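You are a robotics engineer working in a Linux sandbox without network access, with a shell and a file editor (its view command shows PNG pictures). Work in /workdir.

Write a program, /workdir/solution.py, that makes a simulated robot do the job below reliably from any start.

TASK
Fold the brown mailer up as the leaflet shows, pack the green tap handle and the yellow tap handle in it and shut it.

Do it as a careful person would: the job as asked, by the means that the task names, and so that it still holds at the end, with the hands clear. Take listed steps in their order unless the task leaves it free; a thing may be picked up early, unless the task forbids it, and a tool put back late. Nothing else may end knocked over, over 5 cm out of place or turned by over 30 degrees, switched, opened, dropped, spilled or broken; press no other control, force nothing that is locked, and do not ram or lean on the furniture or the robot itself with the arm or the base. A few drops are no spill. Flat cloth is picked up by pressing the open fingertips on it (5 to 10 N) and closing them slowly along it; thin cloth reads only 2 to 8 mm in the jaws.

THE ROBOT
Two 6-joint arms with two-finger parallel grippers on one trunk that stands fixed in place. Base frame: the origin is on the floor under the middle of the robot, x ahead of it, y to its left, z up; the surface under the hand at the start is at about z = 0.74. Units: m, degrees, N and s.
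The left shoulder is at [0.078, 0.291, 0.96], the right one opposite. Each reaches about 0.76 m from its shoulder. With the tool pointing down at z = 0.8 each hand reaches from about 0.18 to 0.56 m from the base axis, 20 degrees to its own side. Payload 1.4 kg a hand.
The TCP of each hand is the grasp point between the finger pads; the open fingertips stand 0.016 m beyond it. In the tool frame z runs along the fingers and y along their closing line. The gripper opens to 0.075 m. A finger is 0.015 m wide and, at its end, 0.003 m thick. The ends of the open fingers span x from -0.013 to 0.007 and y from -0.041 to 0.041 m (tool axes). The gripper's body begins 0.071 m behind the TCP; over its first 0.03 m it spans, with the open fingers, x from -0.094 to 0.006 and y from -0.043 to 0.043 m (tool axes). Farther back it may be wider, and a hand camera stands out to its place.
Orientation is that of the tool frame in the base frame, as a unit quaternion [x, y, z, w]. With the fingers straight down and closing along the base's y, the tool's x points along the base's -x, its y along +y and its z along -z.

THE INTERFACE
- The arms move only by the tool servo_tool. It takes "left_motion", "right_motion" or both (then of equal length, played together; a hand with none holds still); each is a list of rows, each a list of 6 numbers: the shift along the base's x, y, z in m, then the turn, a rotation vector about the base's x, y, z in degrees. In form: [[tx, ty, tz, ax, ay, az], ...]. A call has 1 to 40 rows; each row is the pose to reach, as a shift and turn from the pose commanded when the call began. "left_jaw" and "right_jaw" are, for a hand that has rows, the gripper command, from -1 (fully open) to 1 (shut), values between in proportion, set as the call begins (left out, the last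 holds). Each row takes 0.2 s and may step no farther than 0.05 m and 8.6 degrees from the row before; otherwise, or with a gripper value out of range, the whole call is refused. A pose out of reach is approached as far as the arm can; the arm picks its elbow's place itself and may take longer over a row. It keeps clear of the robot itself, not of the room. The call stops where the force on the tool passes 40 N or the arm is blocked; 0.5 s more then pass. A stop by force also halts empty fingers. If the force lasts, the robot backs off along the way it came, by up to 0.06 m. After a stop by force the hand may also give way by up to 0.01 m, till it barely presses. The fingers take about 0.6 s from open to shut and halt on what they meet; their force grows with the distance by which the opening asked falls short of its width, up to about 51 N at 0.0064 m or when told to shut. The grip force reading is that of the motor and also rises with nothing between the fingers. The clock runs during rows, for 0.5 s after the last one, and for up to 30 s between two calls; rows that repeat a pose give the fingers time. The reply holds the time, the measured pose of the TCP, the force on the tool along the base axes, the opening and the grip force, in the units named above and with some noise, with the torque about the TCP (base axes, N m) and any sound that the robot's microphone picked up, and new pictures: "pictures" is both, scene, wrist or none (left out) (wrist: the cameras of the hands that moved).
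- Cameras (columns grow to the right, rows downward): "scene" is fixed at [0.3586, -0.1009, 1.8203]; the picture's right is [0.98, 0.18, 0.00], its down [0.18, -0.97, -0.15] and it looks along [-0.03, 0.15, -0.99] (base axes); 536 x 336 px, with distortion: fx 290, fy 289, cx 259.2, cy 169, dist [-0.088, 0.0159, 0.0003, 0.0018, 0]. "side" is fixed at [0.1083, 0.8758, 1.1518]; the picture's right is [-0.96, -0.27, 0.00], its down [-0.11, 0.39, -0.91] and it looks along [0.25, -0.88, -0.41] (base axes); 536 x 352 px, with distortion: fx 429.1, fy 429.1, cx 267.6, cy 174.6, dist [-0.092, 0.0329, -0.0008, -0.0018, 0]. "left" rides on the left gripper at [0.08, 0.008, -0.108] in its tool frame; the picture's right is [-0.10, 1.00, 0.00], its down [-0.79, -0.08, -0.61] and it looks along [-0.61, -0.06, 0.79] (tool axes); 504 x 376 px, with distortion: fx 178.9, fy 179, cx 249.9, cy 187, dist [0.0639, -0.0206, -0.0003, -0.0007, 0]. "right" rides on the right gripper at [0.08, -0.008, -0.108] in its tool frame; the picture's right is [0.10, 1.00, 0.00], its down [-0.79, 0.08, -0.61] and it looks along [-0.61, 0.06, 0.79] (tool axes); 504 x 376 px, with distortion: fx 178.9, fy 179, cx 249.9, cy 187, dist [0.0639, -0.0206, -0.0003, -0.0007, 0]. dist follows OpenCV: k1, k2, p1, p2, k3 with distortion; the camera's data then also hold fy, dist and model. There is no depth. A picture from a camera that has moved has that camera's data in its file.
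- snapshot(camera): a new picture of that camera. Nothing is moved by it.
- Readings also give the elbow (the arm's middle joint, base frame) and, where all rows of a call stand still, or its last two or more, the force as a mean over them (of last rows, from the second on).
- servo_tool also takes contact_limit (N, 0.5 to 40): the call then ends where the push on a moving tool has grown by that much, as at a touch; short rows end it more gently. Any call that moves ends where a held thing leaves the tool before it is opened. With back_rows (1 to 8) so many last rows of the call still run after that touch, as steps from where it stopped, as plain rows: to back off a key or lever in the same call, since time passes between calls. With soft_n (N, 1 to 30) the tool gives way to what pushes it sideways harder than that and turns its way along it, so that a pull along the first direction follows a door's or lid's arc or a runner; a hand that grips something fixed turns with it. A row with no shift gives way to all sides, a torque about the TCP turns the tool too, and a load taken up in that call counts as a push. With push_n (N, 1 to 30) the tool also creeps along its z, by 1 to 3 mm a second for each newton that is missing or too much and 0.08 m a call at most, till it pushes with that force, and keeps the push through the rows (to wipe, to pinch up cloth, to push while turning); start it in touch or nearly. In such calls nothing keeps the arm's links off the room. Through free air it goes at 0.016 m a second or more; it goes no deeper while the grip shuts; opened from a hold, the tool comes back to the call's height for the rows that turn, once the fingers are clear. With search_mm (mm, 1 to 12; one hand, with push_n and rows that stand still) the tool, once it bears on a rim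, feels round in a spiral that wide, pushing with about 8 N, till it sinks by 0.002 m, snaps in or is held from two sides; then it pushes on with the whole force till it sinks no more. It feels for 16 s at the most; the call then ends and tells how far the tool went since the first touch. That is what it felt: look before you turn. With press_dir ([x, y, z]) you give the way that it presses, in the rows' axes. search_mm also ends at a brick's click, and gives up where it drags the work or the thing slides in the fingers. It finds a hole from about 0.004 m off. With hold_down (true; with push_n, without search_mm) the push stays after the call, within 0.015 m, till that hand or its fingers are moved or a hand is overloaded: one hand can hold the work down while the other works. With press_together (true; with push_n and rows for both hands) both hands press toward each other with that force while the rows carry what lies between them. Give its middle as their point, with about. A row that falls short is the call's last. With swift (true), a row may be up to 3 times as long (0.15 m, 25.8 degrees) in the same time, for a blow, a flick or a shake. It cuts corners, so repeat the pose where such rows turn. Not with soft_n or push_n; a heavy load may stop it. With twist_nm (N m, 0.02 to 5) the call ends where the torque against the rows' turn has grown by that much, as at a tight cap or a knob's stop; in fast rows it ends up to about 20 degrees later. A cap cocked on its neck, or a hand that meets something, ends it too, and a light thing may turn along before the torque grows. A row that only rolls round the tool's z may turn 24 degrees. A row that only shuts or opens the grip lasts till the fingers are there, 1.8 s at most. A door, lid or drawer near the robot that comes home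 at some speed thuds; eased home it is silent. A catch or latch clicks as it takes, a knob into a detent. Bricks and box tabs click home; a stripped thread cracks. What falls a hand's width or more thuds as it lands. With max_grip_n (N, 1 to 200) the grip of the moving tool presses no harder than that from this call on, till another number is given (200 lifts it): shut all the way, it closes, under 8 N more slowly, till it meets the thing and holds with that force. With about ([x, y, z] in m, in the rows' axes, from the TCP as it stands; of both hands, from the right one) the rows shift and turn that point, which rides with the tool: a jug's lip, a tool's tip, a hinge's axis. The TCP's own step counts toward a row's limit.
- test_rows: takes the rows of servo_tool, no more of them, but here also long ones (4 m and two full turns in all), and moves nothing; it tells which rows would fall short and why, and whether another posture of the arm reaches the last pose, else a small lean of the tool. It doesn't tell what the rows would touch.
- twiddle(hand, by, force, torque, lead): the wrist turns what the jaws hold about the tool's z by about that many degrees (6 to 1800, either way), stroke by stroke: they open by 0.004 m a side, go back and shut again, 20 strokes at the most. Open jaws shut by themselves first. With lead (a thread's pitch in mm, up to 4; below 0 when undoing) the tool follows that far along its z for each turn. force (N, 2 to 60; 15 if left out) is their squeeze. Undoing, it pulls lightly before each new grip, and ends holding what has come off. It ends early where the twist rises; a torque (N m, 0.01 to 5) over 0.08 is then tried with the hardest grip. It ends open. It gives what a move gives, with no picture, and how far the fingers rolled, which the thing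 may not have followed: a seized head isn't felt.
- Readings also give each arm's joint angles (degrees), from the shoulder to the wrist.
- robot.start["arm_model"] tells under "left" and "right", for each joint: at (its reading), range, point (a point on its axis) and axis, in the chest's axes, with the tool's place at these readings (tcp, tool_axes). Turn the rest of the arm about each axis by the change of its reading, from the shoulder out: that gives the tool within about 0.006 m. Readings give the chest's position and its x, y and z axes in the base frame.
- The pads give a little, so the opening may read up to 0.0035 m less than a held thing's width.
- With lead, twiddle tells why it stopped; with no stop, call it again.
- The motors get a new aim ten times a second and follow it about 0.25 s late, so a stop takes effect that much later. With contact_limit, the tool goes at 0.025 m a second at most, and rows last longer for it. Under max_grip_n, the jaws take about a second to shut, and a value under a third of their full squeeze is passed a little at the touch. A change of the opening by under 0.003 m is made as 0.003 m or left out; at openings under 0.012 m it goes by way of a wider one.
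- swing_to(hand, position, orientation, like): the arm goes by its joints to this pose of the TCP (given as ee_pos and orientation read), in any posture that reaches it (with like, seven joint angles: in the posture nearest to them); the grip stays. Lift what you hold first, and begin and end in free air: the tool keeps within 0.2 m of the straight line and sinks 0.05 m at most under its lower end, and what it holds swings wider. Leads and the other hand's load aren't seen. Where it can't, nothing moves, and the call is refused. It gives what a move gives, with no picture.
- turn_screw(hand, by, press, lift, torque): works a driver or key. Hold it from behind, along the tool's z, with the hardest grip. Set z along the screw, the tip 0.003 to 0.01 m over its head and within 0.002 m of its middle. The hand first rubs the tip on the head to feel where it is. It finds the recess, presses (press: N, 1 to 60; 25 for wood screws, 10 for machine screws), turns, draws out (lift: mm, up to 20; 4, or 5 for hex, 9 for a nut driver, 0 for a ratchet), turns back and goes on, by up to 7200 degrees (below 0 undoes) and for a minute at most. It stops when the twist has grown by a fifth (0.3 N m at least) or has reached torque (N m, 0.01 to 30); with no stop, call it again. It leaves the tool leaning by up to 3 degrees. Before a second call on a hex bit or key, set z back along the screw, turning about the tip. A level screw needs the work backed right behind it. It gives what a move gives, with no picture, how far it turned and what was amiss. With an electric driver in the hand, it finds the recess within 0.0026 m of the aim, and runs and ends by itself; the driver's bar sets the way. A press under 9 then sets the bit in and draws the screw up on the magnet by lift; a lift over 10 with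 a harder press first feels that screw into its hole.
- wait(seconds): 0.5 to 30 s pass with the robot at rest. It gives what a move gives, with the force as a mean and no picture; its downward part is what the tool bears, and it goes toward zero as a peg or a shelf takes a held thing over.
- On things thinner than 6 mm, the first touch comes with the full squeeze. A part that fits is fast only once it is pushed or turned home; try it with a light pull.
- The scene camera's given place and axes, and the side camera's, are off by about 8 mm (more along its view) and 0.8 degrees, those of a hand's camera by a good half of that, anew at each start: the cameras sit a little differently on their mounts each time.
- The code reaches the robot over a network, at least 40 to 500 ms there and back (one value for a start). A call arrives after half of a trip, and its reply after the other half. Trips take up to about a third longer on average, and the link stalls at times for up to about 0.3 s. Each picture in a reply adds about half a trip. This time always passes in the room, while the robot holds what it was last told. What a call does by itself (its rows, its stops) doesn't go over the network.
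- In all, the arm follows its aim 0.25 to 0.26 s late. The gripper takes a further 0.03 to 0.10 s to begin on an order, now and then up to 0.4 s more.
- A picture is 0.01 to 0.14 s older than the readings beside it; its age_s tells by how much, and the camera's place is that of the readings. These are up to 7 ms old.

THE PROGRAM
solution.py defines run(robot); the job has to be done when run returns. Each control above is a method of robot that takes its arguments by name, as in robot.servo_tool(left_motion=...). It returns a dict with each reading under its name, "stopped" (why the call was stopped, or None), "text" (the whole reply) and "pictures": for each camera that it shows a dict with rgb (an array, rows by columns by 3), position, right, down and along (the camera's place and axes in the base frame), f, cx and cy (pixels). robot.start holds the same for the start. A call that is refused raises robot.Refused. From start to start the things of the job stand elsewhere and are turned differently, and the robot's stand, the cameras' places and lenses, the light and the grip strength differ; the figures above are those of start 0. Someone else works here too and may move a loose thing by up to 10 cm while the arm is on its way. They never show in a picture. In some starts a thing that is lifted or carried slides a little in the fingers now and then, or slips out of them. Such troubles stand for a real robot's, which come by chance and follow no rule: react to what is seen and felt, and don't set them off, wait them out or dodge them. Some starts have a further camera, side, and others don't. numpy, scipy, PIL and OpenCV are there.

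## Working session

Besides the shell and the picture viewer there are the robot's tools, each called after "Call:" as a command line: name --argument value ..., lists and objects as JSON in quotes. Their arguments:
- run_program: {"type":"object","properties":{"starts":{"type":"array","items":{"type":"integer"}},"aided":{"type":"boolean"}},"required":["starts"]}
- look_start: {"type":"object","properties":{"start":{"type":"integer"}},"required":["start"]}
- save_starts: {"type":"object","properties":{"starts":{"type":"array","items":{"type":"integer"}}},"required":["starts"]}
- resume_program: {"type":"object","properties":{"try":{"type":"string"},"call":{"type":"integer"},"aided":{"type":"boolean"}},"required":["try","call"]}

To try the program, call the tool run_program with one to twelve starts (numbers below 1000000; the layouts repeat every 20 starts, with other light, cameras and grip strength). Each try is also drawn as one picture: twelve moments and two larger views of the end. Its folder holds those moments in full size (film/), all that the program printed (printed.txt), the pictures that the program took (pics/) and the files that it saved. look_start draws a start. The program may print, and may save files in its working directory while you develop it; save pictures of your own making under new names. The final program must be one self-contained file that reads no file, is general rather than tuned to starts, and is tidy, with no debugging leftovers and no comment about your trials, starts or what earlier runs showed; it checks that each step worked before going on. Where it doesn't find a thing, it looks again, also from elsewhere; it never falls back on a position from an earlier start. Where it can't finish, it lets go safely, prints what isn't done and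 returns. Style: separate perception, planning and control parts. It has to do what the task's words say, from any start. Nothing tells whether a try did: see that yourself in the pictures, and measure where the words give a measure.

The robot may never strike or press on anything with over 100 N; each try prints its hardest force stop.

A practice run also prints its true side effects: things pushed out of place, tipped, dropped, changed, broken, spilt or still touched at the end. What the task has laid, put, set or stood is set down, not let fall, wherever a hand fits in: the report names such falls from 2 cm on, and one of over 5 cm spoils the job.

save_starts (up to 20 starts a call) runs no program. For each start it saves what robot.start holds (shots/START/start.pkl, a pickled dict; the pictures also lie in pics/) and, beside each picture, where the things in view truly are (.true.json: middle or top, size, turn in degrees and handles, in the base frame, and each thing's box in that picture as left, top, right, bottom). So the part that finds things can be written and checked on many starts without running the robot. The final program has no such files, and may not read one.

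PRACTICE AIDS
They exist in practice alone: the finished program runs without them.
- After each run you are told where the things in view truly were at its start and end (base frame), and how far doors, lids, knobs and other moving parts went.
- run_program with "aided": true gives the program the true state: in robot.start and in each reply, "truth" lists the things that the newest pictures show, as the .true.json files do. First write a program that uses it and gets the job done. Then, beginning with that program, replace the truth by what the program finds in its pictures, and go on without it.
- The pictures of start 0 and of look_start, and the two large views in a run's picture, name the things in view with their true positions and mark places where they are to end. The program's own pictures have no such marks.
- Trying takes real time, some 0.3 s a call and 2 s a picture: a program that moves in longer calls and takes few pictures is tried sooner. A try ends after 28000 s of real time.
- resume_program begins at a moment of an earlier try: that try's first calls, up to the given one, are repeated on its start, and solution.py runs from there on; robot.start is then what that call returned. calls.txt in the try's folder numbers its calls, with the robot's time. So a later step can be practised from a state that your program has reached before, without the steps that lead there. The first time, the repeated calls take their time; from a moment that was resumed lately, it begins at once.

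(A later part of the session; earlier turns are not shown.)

View /workdir/v/s.png

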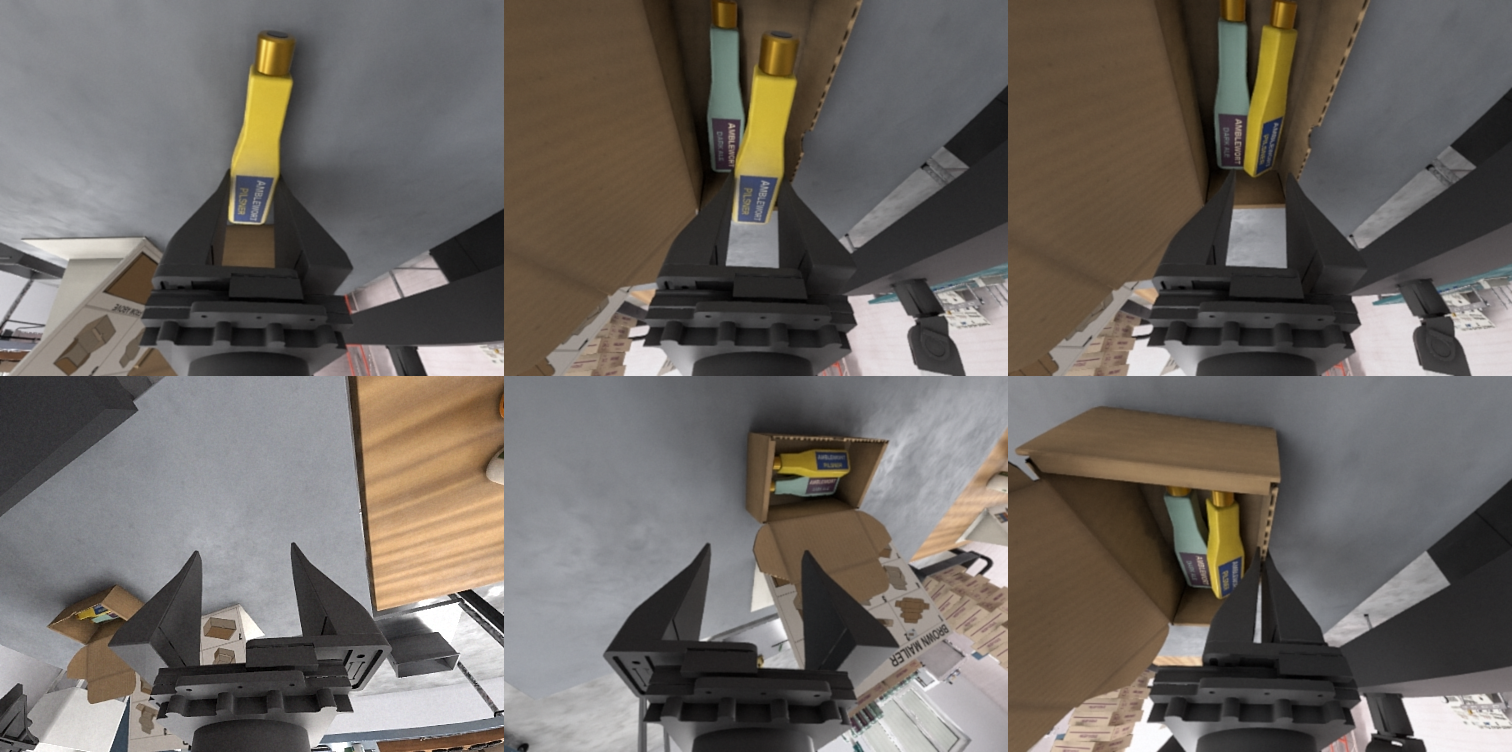

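```bash
cd /workdir; cat > dev/ends.py <<'EOF'
import cv2,numpy as np,glob,sys
rows=[]
for d in sorted(glob.glob('/workdir/runs/%s_start*'%sys.argv[1])):
    f=cv2.imread(d+'/film.png');end=f[600:1000,0:640]
    fs=sorted((g for g in glob.glob(d+'/pics/*_right.png')),key=lambda f:int(f.split('/')[-1].split('_')[0]))
    best=None
    for g in fs[-13:-7][::-1]:
        im=cv2.imread(g);h=cv2.cvtColor(im,cv2.COLOR_BGR2HSV)[60:260,200:440]
        n=((h[...,0]>21)&(h[...,0]<33)&(h[...,1]>140)&(h[...,2]>110)).sum()
        if best is None or n>best[0]: best=(n,im)
    a=cv2.resize(best[1][20:240,130:430],(250,190));b=cv2.resize(end[60:340,130:500],(250,190))
    im=np.hstack([a,b]);cv2.putText(im,d[-3:],(5,18),0,.6,(0,0,255),2);rows.append(im)
while len(rows)%3: rows.append(rows[0]*0)
cv2.imwrite('/workdir/v/s.png',np.vstack([np.hstack(rows[k:k+3]) for k in range(0,len(rows),3)]))
EOF
python3 dev/ends.py 119
```

```text
(no output)
```

View /workdir/v/s.png

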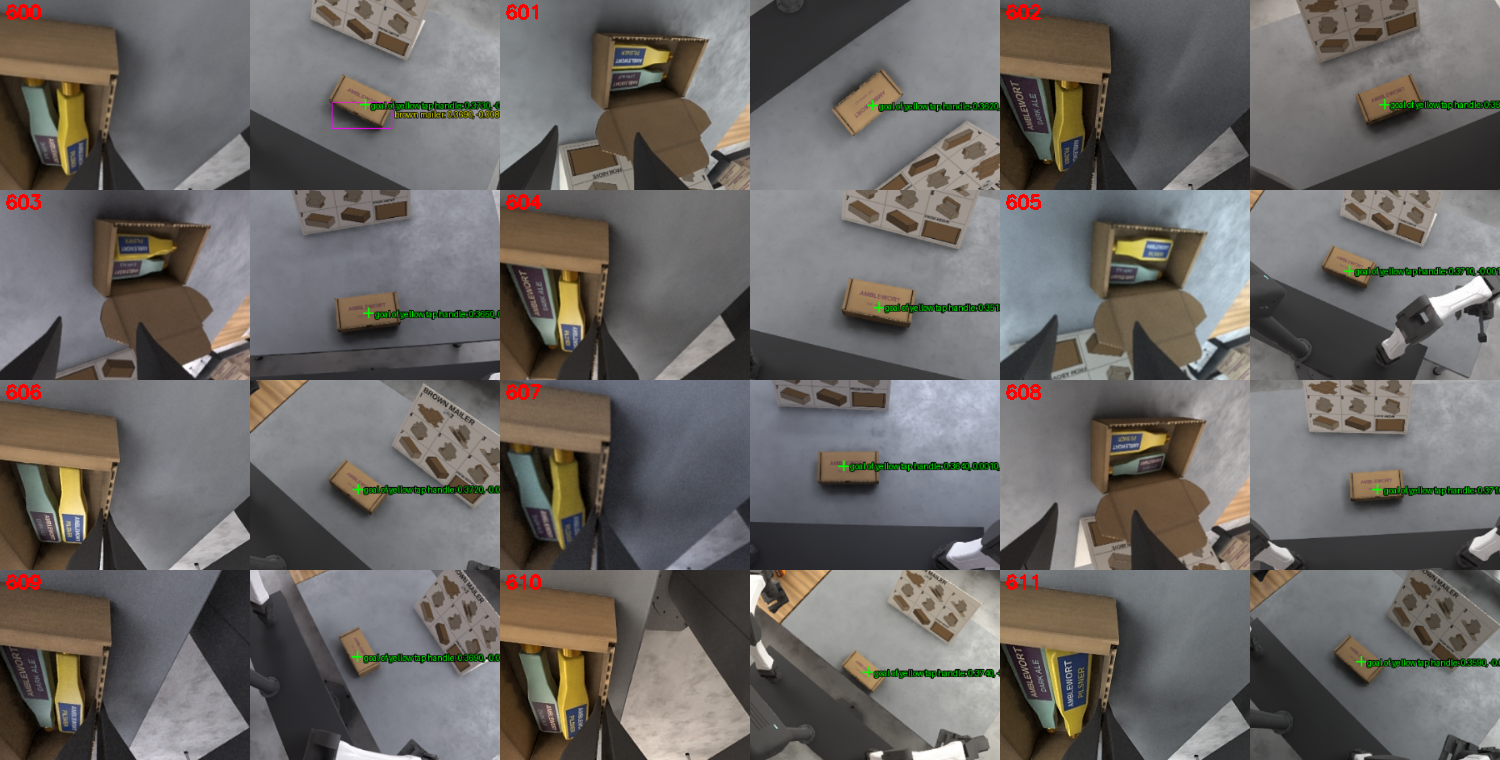

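Call:
run_program --starts '[612,613,614,615,616,617,618,619,626,627,630,638]' --aided false

```text
start 612: the program ran to its end; ended at 1707 s after 913 calls; force stops 0; side effects: none; picture: runs/120_start612/film.png
truly, at the start (base frame, m): brown mailer middle [0.321, 0.099, 0.741], turned -74.0 degrees; green tap handle middle [0.396, 0.378, 0.749], turned -58.0 degrees; brown mailer inside top [0.325, 0.1, 0.743], turned -74.0 degrees; yellow tap handle middle [0.466, -0.211, 0.749], turned 132.0 degrees; brown mailer left back ear middle [0.365, 0.239, 0.741], turned to 0.0 degrees (shut 90.0, open 0.0); brown mailer left lid wing middle [0.446, 0.254, 0.741], turned to 0.0 degrees (shut 90.0, open 0.0); brown mailer left outer wall middle [0.284, 0.228, 0.741], turned to -0.0 degrees (shut 90.0, open 0.0); brown mailer left wall top middle [0.275, 0.26, 0.741], turned to -0.0 degrees (shut 90.0, open 0.0); brown mailer left inner wall middle [0.265, 0.292, 0.741], turned to -0.0 degrees (shut 90.0, open 0.0); brown mailer right front ear middle [0.278, -0.041, 0.741], turned to -0.0 degrees (shut 90.0, open 0.0); brown mailer back wall middle [0.4, 0.122, 0.741], turned to -0.0 degrees (shut 90.0, open 0.0); brown mailer lid middle [0.477, 0.144, 0.741], turned to -0.0 degrees (shut 90.0, open 0.0); brown mailer right outer wall middle [0.358, -0.03, 0.741], turned to -0.0 degrees (shut 90.0, open 0.0); brown mailer right wall top middle [0.368, -0.062, 0.741], turned to -0.0 degrees (shut 90.0, open 0.0); brown mailer right inner wall middle [0.377, -0.094, 0.741], turned to -0.0 degrees (shut 90.0, open 0.0); brown mailer left front ear middle [0.21, 0.194, 0.741], turned to -0.0 degrees (shut 90.0, open 0.0)
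truly, at the end (base frame, m): brown mailer middle [0.361, -0.005, 0.741], turned -89.0 degrees; green tap handle middle [0.384, -0.001, 0.752], turned -90.0 degrees; brown mailer inside top [0.365, -0.005, 0.743], turned -89.0 degrees; yellow tap handle middle [0.345, -0.005, 0.752], turned -91.0 degrees
truly, parts that move: brown mailer left back ear turns from 90 (shut) to 0 (open) degrees: 0 at the start, -32.2 to 165.9 on the way, 89.5 at the end; brown mailer left lid wing turns from 90 (shut) to 0 (open) degrees: 0 at the start, 0 to 172 on the way, 94.8 at the end; brown mailer left outer wall turns from 90 (shut) to 0 (open) degrees: -0 at the start, -0 to 90.4 on the way, 89.5 at the end; brown mailer left wall top turns from 90 (shut) to 0 (open) degrees: -0 at the start, -0 to 98.4 on the way, 90.8 at the end; brown mailer left inner wall turns from 90 (shut) to 0 (open) degrees: -0 at the start, -1.4 to 111.3 on the way, 88.5 at the end; brown mailer right front ear turns from 90 (shut) to 0 (open) degrees: -0 at the start, -9 to 162.7 on the way, 89.4 at the end; brown mailer back wall turns from 90 (shut) to 0 (open) degrees: -0 at the start, -0 to 148.2 on the way, 91.2 at the end; brown mailer lid turns from 90 (shut) to 0 (open) degrees: -0 at the start, -73.4 to 91.4 on the way, 91.3 at the end
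The mailer is folded, packed and shut.

start 613: the program ran to its end; ended at 1727 s after 970 calls; force stops 0; side effects: none; picture: runs/120_start613/film.png
truly, at the start (base frame, m): brown mailer middle [0.284, -0.03, 0.741], turned -73.0 degrees; green tap handle middle [0.496, 0.196, 0.749], turned 1.0 degrees; brown mailer inside top [0.288, -0.029, 0.743], turned -73.0 degrees; yellow tap handle middle [0.412, -0.34, 0.749], turned 77.0 degrees; brown mailer left inner wall middle [0.224, 0.161, 0.741], turned to -0.0 degrees (shut 90.0, open 0.0); brown mailer left wall top middle [0.234, 0.13, 0.741], turned to -0.0 degrees (shut 90.0, open 0.0); brown mailer left back ear middle [0.324, 0.111, 0.741], turned to 0.0 degrees (shut 90.0, open 0.0); brown mailer right inner wall middle [0.344, -0.222, 0.741], turned to -0.0 degrees (shut 90.0, open 0.0); brown mailer left lid wing middle [0.405, 0.128, 0.741], turned to 0.0 degrees (shut 90.0, open 0.0); brown mailer left outer wall middle [0.244, 0.098, 0.741], turned to -0.0 degrees (shut 90.0, open 0.0); brown mailer right wall top middle [0.334, -0.19, 0.741], turned to -0.0 degrees (shut 90.0, open 0.0); brown mailer right front ear middle [0.244, -0.171, 0.741], turned to -0.0 degrees (shut 90.0, open 0.0)
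truly, at the end (base frame, m): brown mailer middle [0.364, -0.008, 0.741], turned -90.0 degrees; green tap handle middle [0.383, -0.009, 0.752], turned -91.0 degrees; brown mailer inside top [0.368, -0.008, 0.743], turned -90.0 degrees; yellow tap handle middle [0.345, -0.014, 0.752], turned 86.0 degrees
truly, parts that move: brown mailer left inner wall turns from 90 (shut) to 0 (open) degrees: -0 at the start, -0.7 to 110.1 on the way, 89 at the end; brown mailer left wall top turns from 90 (shut) to 0 (open) degrees: -0 at the start, -0.1 to 99.6 on the way, 90.3 at the end; brown mailer left back ear turns from 90 (shut) to 0 (open) degrees: 0 at the start, -27.9 to 164.2 on the way, 89.5 at the end; brown mailer right inner wall turns from 90 (shut) to 0 (open) degrees: -0 at the start, -0.1 to 110.7 on the way, 87.1 at the end; brown mailer left lid wing turns from 90 (shut) to 0 (open) degrees: 0 at the start, 0 to 172 on the way, 94.5 at the end; brown mailer left outer wall turns from 90 (shut) to 0 (open) degrees: -0 at the start, -0 to 90.4 on the way, 89.5 at the end; brown mailer right wall top turns from 90 (shut) to 0 (open) degrees: -0 at the start, -0.1 to 99.8 on the way, 92.2 at the end; brown mailer right front ear turns from 90 (shut) to 0 (open) degrees: -0 at the start, -3.5 to 169.6 on the way, 89.4 at the end
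The mailer is folded, packed and shut.

start 614: the program ran to its end; ended at 1695 s after 878 calls; force stops 0; side effects: none; picture: runs/120_start614/film.png
truly, at the start (base frame, m): brown mailer middle [0.44, -0.005, 0.741], turned -91.0 degrees; green tap handle middle [0.519, 0.356, 0.749], turned -148.0 degrees; brown mailer inside top [0.444, -0.005, 0.743], turned -91.0 degrees; yellow tap handle middle [0.611, -0.375, 0.749], turned 21.0 degrees; brown mailer right inner wall middle [0.436, -0.206, 0.741], turned to -0.0 degrees (shut 90.0, open 0.0); brown mailer left inner wall middle [0.443, 0.196, 0.741], turned to -0.0 degrees (shut 90.0, open 0.0); brown mailer right wall top middle [0.437, -0.173, 0.741], turned to -0.0 degrees (shut 90.0, open 0.0); brown mailer right front ear middle [0.357, -0.126, 0.741], turned to -0.0 degrees (shut 90.0, open 0.0); brown mailer left wall top middle [0.443, 0.163, 0.741], turned to -0.0 degrees (shut 90.0, open 0.0); brown mailer left front ear middle [0.361, 0.119, 0.741], turned to -0.0 degrees (shut 90.0, open 0.0); brown mailer right outer wall middle [0.437, -0.139, 0.741], turned to -0.0 degrees (shut 90.0, open 0.0); brown mailer left outer wall middle [0.442, 0.129, 0.741], turned to -0.0 degrees (shut 90.0, open 0.0)
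truly, at the end (base frame, m): brown mailer middle [0.375, 0.002, 0.741], turned -89.0 degrees; green tap handle middle [0.393, 0.001, 0.752], turned 90.0 degrees; brown mailer inside top [0.379, 0.002, 0.743], turned -89.0 degrees; yellow tap handle middle [0.356, 0.004, 0.752], turned 92.0 degrees
truly, parts that move: brown mailer right inner wall turns from 90 (shut) to 0 (open) degrees: -0 at the start, -0.1 to 110.3 on the way, 88.6 at the end; brown mailer left inner wall turns from 90 (shut) to 0 (open) degrees: -0 at the start, -0.8 to 110.7 on the way, 89 at the end; brown mailer right wall top turns from 90 (shut) to 0 (open) degrees: -0 at the start, -0.1 to 99.9 on the way, 90.8 at the end; brown mailer right front ear turns from 90 (shut) to 0 (open) degrees: -0 at the start, -12.9 to 166.7 on the way, 89.4 at the end; brown mailer left wall top turns from 90 (shut) to 0 (open) degrees: -0 at the start, -0.2 to 99.4 on the way, 90.4 at the end; brown mailer left front ear turns from 90 (shut) to 0 (open) degrees: -0 at the start, -12.9 to 167.2 on the way, 89.4 at the end; brown mailer right outer wall turns from 90 (shut) to 0 (open) degrees: -0 at the start, -0 to 90.4 on the way, 89.5 at the end; brown mailer left outer wall turns from 90 (shut) to 0 (open) degrees: -0 at the start, -0 to 90.4 on the way, 89.5 at the end
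The mailer is folded, packed and shut.

start 615: the program ran to its end; ended at 1916 s after 1052 calls; force stops 0; side effects: none; picture: runs/120_start615/film.png
truly, at the start (base frame, m): brown mailer middle [0.286, 0.115, 0.741], turned -98.0 degrees; green tap handle middle [0.249, 0.39, 0.749], turned 35.0 degrees; brown mailer inside top [0.29, 0.115, 0.743], turned -98.0 degrees; yellow tap handle middle [0.413, -0.214, 0.749], turned 37.0 degrees; brown mailer right outer wall middle [0.266, -0.017, 0.741], turned to -0.0 degrees (shut 90.0, open 0.0); brown mailer right wall top middle [0.261, -0.051, 0.741], turned to -0.0 degrees (shut 90.0, open 0.0); brown mailer right inner wall middle [0.256, -0.083, 0.741], turned to -0.0 degrees (shut 90.0, open 0.0); brown mailer right back ear middle [0.348, -0.018, 0.741], turned to 0.0 degrees (shut 90.0, open 0.0); brown mailer right front ear middle [0.188, 0.006, 0.741], turned to -0.0 degrees (shut 90.0, open 0.0); brown mailer left wall top middle [0.311, 0.281, 0.741], turned to -0.0 degrees (shut 90.0, open 0.0); brown mailer left outer wall middle [0.306, 0.248, 0.741], turned to -0.0 degrees (shut 90.0, open 0.0); brown mailer left inner wall middle [0.316, 0.314, 0.741], turned to -0.0 degrees (shut 90.0, open 0.0); brown mailer right lid wing middle [0.43, -0.022, 0.741], turned to 0.0 degrees (shut 90.0, open 0.0); brown mailer left front ear middle [0.224, 0.248, 0.741], turned to -0.0 degrees (shut 90.0, open 0.0); brown mailer back wall middle [0.367, 0.103, 0.741], turned to -0.0 degrees (shut 90.0, open 0.0); brown mailer front wall middle [0.205, 0.127, 0.741], turned to 0.0 degrees (shut 90.0, open 0.0)
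truly, at the end (base frame, m): brown mailer middle [0.371, -0.002, 0.741], turned -88.0 degrees; green tap handle middle [0.39, -0.001, 0.752], turned -88.0 degrees; brown mailer inside top [0.375, -0.002, 0.743], turned -88.0 degrees; yellow tap handle middle [0.353, -0.006, 0.752], turned 91.0 degrees
truly, parts that move: brown mailer right outer wall turns from 90 (shut) to 0 (open) degrees: -0 at the start, -0 to 90.4 on the way, 89.6 at the end; brown mailer right wall top turns from 90 (shut) to 0 (open) degrees: -0 at the start, -0.1 to 100 on the way, 92.8 at the end; brown mailer right inner wall turns from 90 (shut) to 0 (open) degrees: -0 at the start, -0.1 to 110.8 on the way, 86.6 at the end; brown mailer right back ear turns from 90 (shut) to 0 (open) degrees: 0 at the start, -30 to 164.3 on the way, 89.5 at the end; brown mailer right front ear turns from 90 (shut) to 0 (open) degrees: -0 at the start, -6.9 to 165.2 on the way, 89.4 at the end; brown mailer left wall top turns from 90 (shut) to 0 (open) degrees: -0 at the start, -0.1 to 99.4 on the way, 91.2 at the end; brown mailer left outer wall turns from 90 (shut) to 0 (open) degrees: -0 at the start, -0 to 90.4 on the way, 89.5 at the end; brown mailer left inner wall turns from 90 (shut) to 0 (open) degrees: -0 at the start, -1.5 to 111.6 on the way, 88.1 at the end
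Try 1 to square the blank up: the mailer does not follow the fingertips.
The mailer is folded, packed and shut.

start 616: the program ran to its end; ended at 1848 s after 962 calls; force stops 0; side effects: none; picture: runs/120_start616/film.png
truly, at the start (base frame, m): brown mailer middle [0.263, -0.123, 0.741], turned -111.0 degrees; green tap handle middle [0.317, 0.249, 0.749], turned 105.0 degrees; brown mailer inside top [0.267, -0.124, 0.743], turned -111.0 degrees; yellow tap handle middle [0.434, -0.56, 0.749], turned 90.0 degrees; brown mailer right lid wing middle [0.373, -0.288, 0.741], turned to 0.0 degrees (shut 90.0, open 0.0); brown mailer right back ear middle [0.294, -0.266, 0.741], turned to 0.0 degrees (shut 90.0, open 0.0); brown mailer right inner wall middle [0.191, -0.31, 0.741], turned to -0.0 degrees (shut 90.0, open 0.0); brown mailer right wall top middle [0.202, -0.279, 0.741], turned to -0.0 degrees (shut 90.0, open 0.0); brown mailer right outer wall middle [0.215, -0.248, 0.741], turned to -0.0 degrees (shut 90.0, open 0.0); brown mailer lid middle [0.414, -0.181, 0.741], turned to -0.0 degrees (shut 90.0, open 0.0); brown mailer tuck flap middle [0.486, -0.209, 0.741], turned to -0.0 degrees (shut 90.0, open 0.0); brown mailer back wall middle [0.339, -0.152, 0.741], turned to -0.0 degrees (shut 90.0, open 0.0); brown mailer right front ear middle [0.144, -0.208, 0.741], turned to -0.0 degrees (shut 90.0, open 0.0); brown mailer left inner wall middle [0.335, 0.064, 0.741], turned to -0.0 degrees (shut 90.0, open 0.0); brown mailer left lid wing middle [0.456, -0.075, 0.741], turned to 0.0 degrees (shut 90.0, open 0.0); brown mailer front wall middle [0.187, -0.093, 0.741], turned to 0.0 degrees (shut 90.0, open 0.0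)
truly, at the end (base frame, m): brown mailer middle [0.365, 0.001, 0.741], turned -89.0 degrees; green tap handle middle [0.389, 0.0, 0.752], turned -88.0 degrees; brown mailer inside top [0.369, 0.001, 0.743], turned -89.0 degrees; yellow tap handle middle [0.353, -0.001, 0.752], turned -92.0 degrees
truly, parts that move: brown mailer right lid wing turns from 90 (shut) to 0 (open) degrees: 0 at the start, 0 to 172 on the way, 95.8 at the end; brown mailer right back ear turns from 90 (shut) to 0 (open) degrees: 0 at the start, -21 to 168.9 on the way, 89.5 at the end; brown mailer right inner wall turns from 90 (shut) to 0 (open) degrees: -0 at the start, -0.1 to 110.4 on the way, 85.9 at the end; brown mailer right wall top turns from 90 (shut) to 0 (open) degrees: -0 at the start, -0.1 to 99.7 on the way, 93.4 at the end; brown mailer right outer wall turns from 90 (shut) to 0 (open) degrees: -0 at the start, -0 to 90.4 on the way, 89.6 at the end; brown mailer lid turns from 90 (shut) to 0 (open) degrees: -0 at the start, -69.4 to 91.5 on the way, 91.5 at the end; brown mailer tuck flap turns from 90 (shut) to 0 (open) degrees: -0 at the start, -5.9 to 116.8 on the way, 88.1 at the end; brown mailer back wall turns from 90 (shut) to 0 (open) degrees: -0 at the start, -0 to 144.1 on the way, 91.2 at the end
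The mailer is folded, packed and shut.

start 617: the program ran to its end; ended at 2001 s after 1008 calls; force stops 0; side effects: none; picture: runs/120_start617/film.png
truly, at the start (base frame, m): brown mailer middle [0.306, -0.048, 0.741], turned -103.0 degrees; green tap handle middle [0.482, 0.299, 0.749], turned -139.0 degrees; brown mailer inside top [0.31, -0.049, 0.743], turned -103.0 degrees; yellow tap handle middle [0.392, -0.34, 0.749], turned 125.0 degrees; brown mailer left front ear middle [0.255, 0.09, 0.741], turned to -0.0 degrees (shut 90.0, open 0.0); brown mailer left outer wall middle [0.336, 0.083, 0.741], turned to -0.0 degrees (shut 90.0, open 0.0); brown mailer left wall top middle [0.343, 0.116, 0.741], turned to -0.0 degrees (shut 90.0, open 0.0); brown mailer left inner wall middle [0.351, 0.148, 0.741], turned to -0.0 degrees (shut 90.0, open 0.0); brown mailer front wall middle [0.226, -0.029, 0.741], turned to 0.0 degrees (shut 90.0, open 0.0); brown mailer left back ear middle [0.412, 0.054, 0.741], turned to 0.0 degrees (shut 90.0, open 0.0); brown mailer back wall middle [0.386, -0.066, 0.741], turned to -0.0 degrees (shut 90.0, open 0.0); brown mailer right inner wall middle [0.261, -0.243, 0.741], turned to -0.0 degrees (shut 90.0, open 0.0); brown mailer left lid wing middle [0.49, 0.028, 0.741], turned to 0.0 degrees (shut 90.0, open 0.0); brown mailer right wall top middle [0.268, -0.211, 0.741], turned to -0.0 degrees (shut 90.0, open 0.0); brown mailer right front ear middle [0.2, -0.149, 0.741], turned to -0.0 degrees (shut 90.0, open 0.0); brown mailer lid middle [0.464, -0.084, 0.741], turned to -0.0 degrees (shut 90.0, open 0.0)
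truly, at the end (base frame, m): brown mailer middle [0.372, 0.004, 0.741], turned -89.0 degrees; green tap handle middle [0.393, 0.002, 0.752], turned 91.0 degrees; brown mailer inside top [0.376, 0.004, 0.743], turned -89.0 degrees; yellow tap handle middle [0.355, 0.007, 0.752], turned -91.0 degrees
truly, parts that move: brown mailer left front ear turns from 90 (shut) to 0 (open) degrees: -0 at the start, -4.8 to 168.7 on the way, 89.4 at the end; brown mailer left outer wall turns from 90 (shut) to 0 (open) degrees: -0 at the start, -0 to 90.4 on the way, 89.5 at the end; brown mailer left wall top turns from 90 (shut) to 0 (open) degrees: -0 at the start, -0 to 99.3 on the way, 90.9 at the end; brown mailer left inner wall turns from 90 (shut) to 0 (open) degrees: -0 at the start, -0.7 to 110.6 on the way, 88.4 at the end; brown mailer front wall turns from 90 (shut) to 0 (open) degrees: 0 at the start, 0 to 137.2 on the way, 89.2 at the end; brown mailer left back ear turns from 90 (shut) to 0 (open) degrees: 0 at the start, -24.6 to 168.5 on the way, 89.5 at the end; brown mailer back wall turns from 90 (shut) to 0 (open) degrees: -0 at the start, -0 to 145.5 on the way, 91.2 at the end; brown mailer right inner wall turns from 90 (shut) to 0 (open) degrees: -0 at the start, -0.2 to 110.6 on the way, 89.8 at the end
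Try 1 to roll the right wall in: the crease of the right top stands at -4 degrees.
The mailer is folded, packed and shut.

start 618: the program ran to its end; ended at 1822 s after 975 calls; force stops 0; side effects: none; picture: runs/120_start618/film.png
truly, at the start (base frame, m): brown mailer middle [0.268, 0.075, 0.741], turned -101.0 degrees; green tap handle middle [0.434, 0.404, 0.749], turned -70.0 degrees; brown mailer inside top [0.272, 0.075, 0.743], turned -101.0 degrees; yellow tap handle middle [0.51, -0.147, 0.749], turned -11.0 degrees; brown mailer left inner wall middle [0.307, 0.272, 0.741], turned to -0.0 degrees (shut 90.0, open 0.0); brown mailer left wall top middle [0.301, 0.24, 0.741], turned to -0.0 degrees (shut 90.0, open 0.0); brown mailer right inner wall middle [0.23, -0.122, 0.741], turned to -0.0 degrees (shut 90.0, open 0.0); brown mailer left front ear middle [0.213, 0.211, 0.741], turned to -0.0 degrees (shut 90.0, open 0.0); brown mailer left outer wall middle [0.294, 0.207, 0.741], turned to -0.0 degrees (shut 90.0, open 0.0); brown mailer right lid wing middle [0.406, -0.068, 0.741], turned to 0.0 degrees (shut 90.0, open 0.0); brown mailer right wall top middle [0.236, -0.089, 0.741], turned to -0.0 degrees (shut 90.0, open 0.0); brown mailer right back ear middle [0.324, -0.06, 0.741], turned to 0.0 degrees (shut 90.0, open 0.0)
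truly, at the end (base frame, m): brown mailer middle [0.357, 0.001, 0.741], turned -88.0 degrees; green tap handle middle [0.375, 0.004, 0.752], turned -88.0 degrees; brown mailer inside top [0.361, 0.002, 0.743], turned -88.0 degrees; yellow tap handle middle [0.338, 0.001, 0.76], turned 84.0 degrees
truly, parts that move: brown mailer left inner wall turns from 90 (shut) to 0 (open) degrees: -0 at the start, -1.4 to 110.7 on the way, 88.7 at the end; brown mailer left wall top turns from 90 (shut) to 0 (open) degrees: -0 at the start, -0.1 to 98.9 on the way, 90.7 at the end; brown mailer right inner wall turns from 90 (shut) to 0 (open) degrees: -0 at the start, -0.1 to 110.1 on the way, 88.2 at the end; brown mailer left front ear turns from 90 (shut) to 0 (open) degrees: -0 at the start, -6.2 to 170.3 on the way, 89.4 at the end; brown mailer left outer wall turns from 90 (shut) to 0 (open) degrees: -0 at the start, -0 to 90.4 on the way, 89.5 at the end; brown mailer right lid wing turns from 90 (shut) to 0 (open) degrees: 0 at the start, -0.1 to 172 on the way, 94.9 at the end; brown mailer right wall top turns from 90 (shut) to 0 (open) degrees: -0 at the start, -0.1 to 99.7 on the way, 91.1 at the end; brown mailer right back ear turns from 90 (shut) to 0 (open) degrees: 0 at the start, -34.7 to 163.4 on the way, 89.5 at the end
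The mailer is folded, packed and shut.

start 619: the program ran to its end; ended at 1834 s after 1004 calls; force stops 0; side effects: none; picture: runs/120_start619/film.png
truly, at the start (base frame, m): brown mailer middle [0.262, -0.103, 0.741], turned -102.0 degrees; green tap handle middle [0.48, 0.138, 0.749], turned 78.0 degrees; brown mailer inside top [0.266, -0.104, 0.743], turned -102.0 degrees; yellow tap handle middle [0.46, -0.391, 0.749], turned 98.0 degrees; brown mailer right back ear middle [0.316, -0.24, 0.741], turned to 0.0 degrees (shut 90.0, open 0.0); brown mailer right lid wing middle [0.398, -0.248, 0.741], turned to 0.0 degrees (shut 90.0, open 0.0); brown mailer right wall top middle [0.228, -0.268, 0.741], turned to -0.0 degrees (shut 90.0, open 0.0); brown mailer right outer wall middle [0.235, -0.235, 0.741], turned to -0.0 degrees (shut 90.0, open 0.0); brown mailer right inner wall middle [0.221, -0.3, 0.741], turned to -0.0 degrees (shut 90.0, open 0.0); brown mailer left outer wall middle [0.289, 0.028, 0.741], turned to -0.0 degrees (shut 90.0, open 0.0); brown mailer left wall top middle [0.296, 0.061, 0.741], turned to -0.0 degrees (shut 90.0, open 0.0); brown mailer left front ear middle [0.208, 0.033, 0.741], turned to -0.0 degrees (shut 90.0, open 0.0); brown mailer left inner wall middle [0.302, 0.093, 0.741], turned to -0.0 degrees (shut 90.0, open 0.0); brown mailer left back ear middle [0.365, 0.0, 0.741], turned to 0.0 degrees (shut 90.0, open 0.0); brown mailer back wall middle [0.342, -0.12, 0.741], turned to -0.0 degrees (shut 90.0, open 0.0); brown mailer lid middle [0.421, -0.136, 0.741], turned to -0.0 degrees (shut 90.0, open 0.0)
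truly, at the end (base frame, m): brown mailer middle [0.361, 0.003, 0.741], turned -89.0 degrees; green tap handle middle [0.378, 0.003, 0.752], turned -89.0 degrees; brown mailer inside top [0.365, 0.003, 0.743], turned -89.0 degrees; yellow tap handle middle [0.34, 0.0, 0.752], turned 91.0 degrees
truly, parts that move: brown mailer right back ear turns from 90 (shut) to 0 (open) degrees: 0 at the start, -27.9 to 164.2 on the way, 89.5 at the end; brown mailer right lid wing turns from 90 (shut) to 0 (open) degrees: 0 at the start, 0 to 172 on the way, 94.6 at the end; brown mailer right wall top turns from 90 (shut) to 0 (open) degrees: -0 at the start, -0.1 to 98.4 on the way, 90.8 at the end; brown mailer right outer wall turns from 90 (shut) to 0 (open) degrees: -0 at the start, -0 to 90.4 on the way, 89.5 at the end; brown mailer right inner wall turns from 90 (shut) to 0 (open) degrees: -0 at the start, -0.1 to 113.2 on the way, 88.5 at the end; brown mailer left outer wall turns from 90 (shut) to 0 (open) degrees: -0 at the start, -0 to 90.4 on the way, 89.5 at the end; brown mailer left wall top turns from 90 (shut) to 0 (open) degrees: -0 at the start, -0 to 99 on the way, 90.2 at the end; brown mailer left front ear turns from 90 (shut) to 0 (open) degrees: -0 at the start, -1.3 to 168.7 on the way, 89.4 at the end
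Try 1 to square the blank up: the mailer does not follow the fingertips.
The mailer is folded, packed and shut.

start 626: the program ran to its end; ended at 2441 s after 1296 calls; force stops 0; side effects: none; picture: runs/120_start626/film.png
truly, at the start (base frame, m): brown mailer middle [0.267, -0.107, 0.741], turned -93.0 degrees; green tap handle middle [0.508, 0.257, 0.749], turned 135.0 degrees; brown mailer inside top [0.271, -0.107, 0.743], turned -93.0 degrees; yellow tap handle middle [0.408, -0.404, 0.749], turned -19.0 degrees; brown mailer right back ear middle [0.341, -0.234, 0.741], turned to 0.0 degrees (shut 90.0, open 0.0); brown mailer right lid wing middle [0.423, -0.23, 0.741], turned to 0.0 degrees (shut 90.0, open 0.0); brown mailer right wall top middle [0.258, -0.275, 0.741], turned to -0.0 degrees (shut 90.0, open 0.0); brown mailer right outer wall middle [0.26, -0.241, 0.741], turned to -0.0 degrees (shut 90.0, open 0.0); brown mailer right inner wall middle [0.256, -0.307, 0.741], turned to -0.0 degrees (shut 90.0, open 0.0); brown mailer back wall middle [0.35, -0.112, 0.741], turned to -0.0 degrees (shut 90.0, open 0.0); brown mailer lid middle [0.43, -0.116, 0.741], turned to -0.0 degrees (shut 90.0, open 0.0); brown mailer right front ear middle [0.18, -0.225, 0.741], turned to -0.0 degrees (shut 90.0, open 0.0); brown mailer tuck flap middle [0.506, -0.12, 0.741], turned to -0.0 degrees (shut 90.0, open 0.0); brown mailer front wall middle [0.186, -0.102, 0.741], turned to 0.0 degrees (shut 90.0, open 0.0); brown mailer left back ear middle [0.355, 0.011, 0.741], turned to 0.0 degrees (shut 90.0, open 0.0); brown mailer left lid wing middle [0.436, -0.002, 0.741], turned to 0.0 degrees (shut 90.0, open 0.0)
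truly, at the end (base frame, m): brown mailer middle [0.365, -0.005, 0.741], turned -89.0 degrees; green tap handle middle [0.384, -0.006, 0.752], turned 91.0 degrees; brown mailer inside top [0.369, -0.005, 0.743], turned -89.0 degrees; yellow tap handle middle [0.346, -0.009, 0.752], turned 92.0 degrees
truly, parts that move: brown mailer right back ear turns from 90 (shut) to 0 (open) degrees: 0 at the start, -26.9 to 164.3 on the way, 89.5 at the end; brown mailer right lid wing turns from 90 (shut) to 0 (open) degrees: 0 at the start, 0 to 172 on the way, 95.9 at the end; brown mailer right wall top turns from 90 (shut) to 0 (open) degrees: -0 at the start, -0 to 99.7 on the way, 92.9 at the end; brown mailer right outer wall turns from 90 (shut) to 0 (open) degrees: -0 at the start, -0 to 90.4 on the way, 89.6 at the end; brown mailer right inner wall turns from 90 (shut) to 0 (open) degrees: -0 at the start, -0 to 110.6 on the way, 86.4 at the end; brown mailer back wall turns from 90 (shut) to 0 (open) degrees: -0 at the start, -0 to 146.3 on the way, 91.2 at the end; brown mailer lid turns from 90 (shut) to 0 (open) degrees: -0 at the start, -71.3 to 91.5 on the way, 91.5 at the end; brown mailer right front ear turns from 90 (shut) to 0 (open) degrees: -0 at the start, -3.6 to 168 on the way, 89.4 at the end
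Try 1 to lay the handles aside: the left hand does not get over the green handle.
Try 2 to lay the handles aside: the left hand does not get over the green handle.
Try 3 to lay the handles aside: the left hand does not get over the green handle.
Try 4 to lay the handles aside: the left hand does not get over the green handle.
The mailer is folded, packed and shut.

start 627: the program ran to its end; ended at 1800 s after 949 calls; force stops 0; side effects: none; picture: runs/120_start627/film.png
truly, at the start (base frame, m): brown mailer middle [0.278, 0.008, 0.741], turned -64.0 degrees; green tap handle middle [0.486, 0.276, 0.749], turned -171.0 degrees; brown mailer inside top [0.282, 0.01, 0.743], turned -64.0 degrees; yellow tap handle middle [0.276, -0.399, 0.749], turned 7.0 degrees; brown mailer right inner wall middle [0.365, -0.173, 0.741], turned to -0.0 degrees (shut 90.0, open 0.0); brown mailer right wall top middle [0.351, -0.143, 0.741], turned to -0.0 degrees (shut 90.0, open 0.0); brown mailer right outer wall middle [0.336, -0.113, 0.741], turned to -0.0 degrees (shut 90.0, open 0.0); brown mailer right front ear middle [0.259, -0.137, 0.741], turned to -0.0 degrees (shut 90.0, open 0.0); brown mailer right back ear middle [0.404, -0.068, 0.741], turned to 0.0 degrees (shut 90.0, open 0.0); brown mailer front wall middle [0.205, -0.028, 0.741], turned to 0.0 degrees (shut 90.0, open 0.0); brown mailer right lid wing middle [0.474, -0.025, 0.741], turned to 0.0 degrees (shut 90.0, open 0.0); brown mailer back wall middle [0.352, 0.043, 0.741], turned to -0.0 degrees (shut 90.0, open 0.0); brown mailer lid middle [0.425, 0.078, 0.741], turned to -0.0 degrees (shut 90.0, open 0.0); brown mailer left lid wing middle [0.375, 0.181, 0.741],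 turned to 0.0 degrees (shut 90.0, open 0.0); brown mailer left front ear middle [0.153, 0.083, 0.741], turned to -0.0 degrees (shut 90.0, open 0.0); brown mailer left inner wall middle [0.191, 0.189, 0.741], turned to -0.0 degrees (shut 90.0, open 0.0)
truly, at the end (base frame, m): brown mailer middle [0.36, 0.001, 0.741], turned -89.0 degrees; green tap handle middle [0.38, -0.001, 0.752], turned 91.0 degrees; brown mailer inside top [0.364, 0.001, 0.743], turned -89.0 degrees; yellow tap handle middle [0.343, 0.003, 0.752], turned 93.0 degrees
truly, parts that move: brown mailer right inner wall turns from 90 (shut) to 0 (open) degrees: -0 at the start, -0.1 to 111.2 on the way, 89.8 at the end; brown mailer right wall top turns from 90 (shut) to 0 (open) degrees: -0 at the start, -0.1 to 94.2 on the way, 89.6 at the end; brown mailer right outer wall turns from 90 (shut) to 0 (open) degrees: -0 at the start, -0 to 90.4 on the way, 89.5 at the end; brown mailer right front ear turns from 90 (shut) to 0 (open) degrees: -0 at the start, -5.5 to 162.1 on the way, 89.4 at the end; brown mailer right back ear turns from 90 (shut) to 0 (open) degrees: 0 at the start, -25.9 to 164.6 on the way, 89.5 at the end; brown mailer front wall turns from 90 (shut) to 0 (open) degrees: 0 at the start, 0 to 137.6 on the way, 89.2 at the end; brown mailer right lid wing turns from 90 (shut) to 0 (open) degrees: 0 at the start, 0 to 172 on the way, 94.8 at the end; brown mailer back wall turns from 90 (shut) to 0 (open) degrees: -0 at the start, -0 to 145.9 on the way, 91.2 at the end
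The mailer is folded, packed and shut.

start 630: the program ran to its end; ended at 2256 s after 1227 calls; force stops 0; side effects: none; picture: runs/120_start630/film.png
truly, at the start (base frame, m): brown mailer middle [0.512, -0.14, 0.741], turned 118.0 degrees; green tap handle middle [0.699, 0.298, 0.749], turned -130.0 degrees; brown mailer inside top [0.508, -0.142, 0.743], turned 118.0 degrees; yellow tap handle middle [0.397, -0.43, 0.749], turned -70.0 degrees; brown mailer lid middle [0.368, -0.215, 0.741], turned to -0.0 degrees (shut 90.0, open 0.0); brown mailer tuck flap middle [0.3, -0.251, 0.741], turned to -0.0 degrees (shut 90.0, open 0.0); brown mailer back wall middle [0.439, -0.178, 0.741], turned to -0.0 degrees (shut 90.0, open 0.0); brown mailer left lid wing middle [0.421, -0.316, 0.741], turned to 0.0 degrees (shut 90.0, open 0.0); brown mailer right lid wing middle [0.315, -0.114, 0.741], turned to 0.0 degrees (shut 90.0, open 0.0); brown mailer left back ear middle [0.497, -0.286, 0.741], turned to 0.0 degrees (shut 90.0, open 0.0); brown mailer right back ear middle [0.384, -0.069, 0.741], turned to 0.0 degrees (shut 90.0, open 0.0); brown mailer left outer wall middle [0.574, -0.259, 0.741], turned to -0.0 degrees (shut 90.0, open 0.0); brown mailer right outer wall middle [0.45, -0.021, 0.741], turned to -0.0 degrees (shut 90.0, open 0.0); brown mailer left wall top middle [0.59, -0.289, 0.741], turned to -0.0 degrees (shut 90.0, open 0.0); brown mailer right wall top middle [0.434, 0.009, 0.741], turned to -0.0 degrees (shut 90.0, open 0.0); brown mailer front wall middle [0.584, -0.102, 0.741], turned to 0.0 degrees (shut 90.0, open 0.0)
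truly, at the end (base frame, m): brown mailer middle [0.37, -0.01, 0.741], turned -91.0 degrees; green tap handle middle [0.39, -0.011, 0.752], turned 89.0 degrees; brown mailer inside top [0.374, -0.01, 0.743], turned -91.0 degrees; yellow tap handle middle [0.352, -0.009, 0.752], turned 91.0 degrees
truly, parts that move: brown mailer lid turns from 90 (shut) to 0 (open) degrees: -0 at the start, -73.7 to 91.4 on the way, 91.4 at the end; brown mailer tuck flap turns from 90 (shut) to 0 (open) degrees: -0 at the start, -6.9 to 119.2 on the way, 88.2 at the end; brown mailer back wall turns from 90 (shut) to 0 (open) degrees: -0 at the start, -0.1 to 146.5 on the way, 91.2 at the end; brown mailer left lid wing turns from 90 (shut) to 0 (open) degrees: 0 at the start, 0 to 172 on the way, 94.4 at the end; brown mailer right lid wing turns from 90 (shut) to 0 (open) degrees: 0 at the start, 0 to 172 on the way, 95.7 at the end; brown mailer left back ear turns from 90 (shut) to 0 (open) degrees: 0 at the start, -28.6 to 166.6 on the way, 89.5 at the end; brown mailer right back ear turns from 90 (shut) to 0 (open) degrees: 0 at the start, -28.6 to 167.5 on the way, 89.5 at the end; brown mailer left outer wall turns from 90 (shut) to 0 (open) degrees: -0 at the start, -0 to 90.4 on the way, 89.5 at the end
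Try 1 to raise the back wall: a move ended early: stopped in row 7 (left hand): the arm was blocked (forearm on something outside); the commanded pose is now the measured one.
Try 1 to roll the right wall in: the crease of the right top stands at -5 degrees.
The mailer is folded, packed and shut.

start 638: the program ran to its end; ended at 2136 s after 1099 calls; force stops 0; side effects: none; picture: runs/120_start638/film.png
truly, at the start (base frame, m): brown mailer middle [0.268, 0.075, 0.741], turned -101.0 degrees; green tap handle middle [0.434, 0.404, 0.749], turned -70.0 degrees; brown mailer inside top [0.272, 0.075, 0.743], turned -101.0 degrees; yellow tap handle middle [0.51, -0.147, 0.749], turned -11.0 degrees; brown mailer left inner wall middle [0.307, 0.272, 0.741], turned to -0.0 degrees (shut 90.0, open 0.0); brown mailer left wall top middle [0.301, 0.24, 0.741], turned to -0.0 degrees (shut 90.0, open 0.0); brown mailer right inner wall middle [0.23, -0.122, 0.741], turned to -0.0 degrees (shut 90.0, open 0.0); brown mailer left front ear middle [0.213, 0.211, 0.741], turned to -0.0 degrees (shut 90.0, open 0.0); brown mailer left outer wall middle [0.294, 0.207, 0.741], turned to -0.0 degrees (shut 90.0, open 0.0); brown mailer right lid wing middle [0.406, -0.068, 0.741], turned to 0.0 degrees (shut 90.0, open 0.0); brown mailer right wall top middle [0.236, -0.089, 0.741], turned to -0.0 degrees (shut 90.0, open 0.0); brown mailer right back ear middle [0.324, -0.06, 0.741], turned to 0.0 degrees (shut 90.0, open 0.0)
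truly, at the end (base frame, m): brown mailer middle [0.357, -0.001, 0.741], turned -89.0 degrees; green tap handle middle [0.377, -0.005, 0.752], turned -90.0 degrees; brown mailer inside top [0.361, -0.001, 0.743], turned -89.0 degrees; yellow tap handle middle [0.339, -0.004, 0.752], turned 90.0 degrees
truly, parts that move: brown mailer left inner wall turns from 90 (shut) to 0 (open) degrees: -0 at the start, -0 to 110.8 on the way, 89.2 at the end; brown mailer left wall top turns from 90 (shut) to 0 (open) degrees: -0 at the start, -0.1 to 99.4 on the way, 90.2 at the end; brown mailer right inner wall turns from 90 (shut) to 0 (open) degrees: -0 at the start, -0.1 to 128.7 on the way, 90.8 at the end; brown mailer left front ear turns from 90 (shut) to 0 (open) degrees: -0 at the start, -7.6 to 172 on the way, 89.4 at the end; brown mailer left outer wall turns from 90 (shut) to 0 (open) degrees: -0 at the start, -0 to 90.4 on the way, 89.5 at the end; brown mailer right lid wing turns from 90 (shut) to 0 (open) degrees: 0 at the start, -0.1 to 172 on the way, 95.6 at the end; brown mailer right wall top turns from 90 (shut) to 0 (open) degrees: -0 at the start, -0.1 to 96.5 on the way, 88.5 at the end; brown mailer right back ear turns from 90 (shut) to 0 (open) degrees: 0 at the start, -25.3 to 166.1 on the way, 89.5 at the end
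Try 1 to square the blank up: the mailer does not follow the fingertips.
Try 1 to roll the right wall in: the tab of the right wall does not click home.
The mailer is folded, packed and shut.
```

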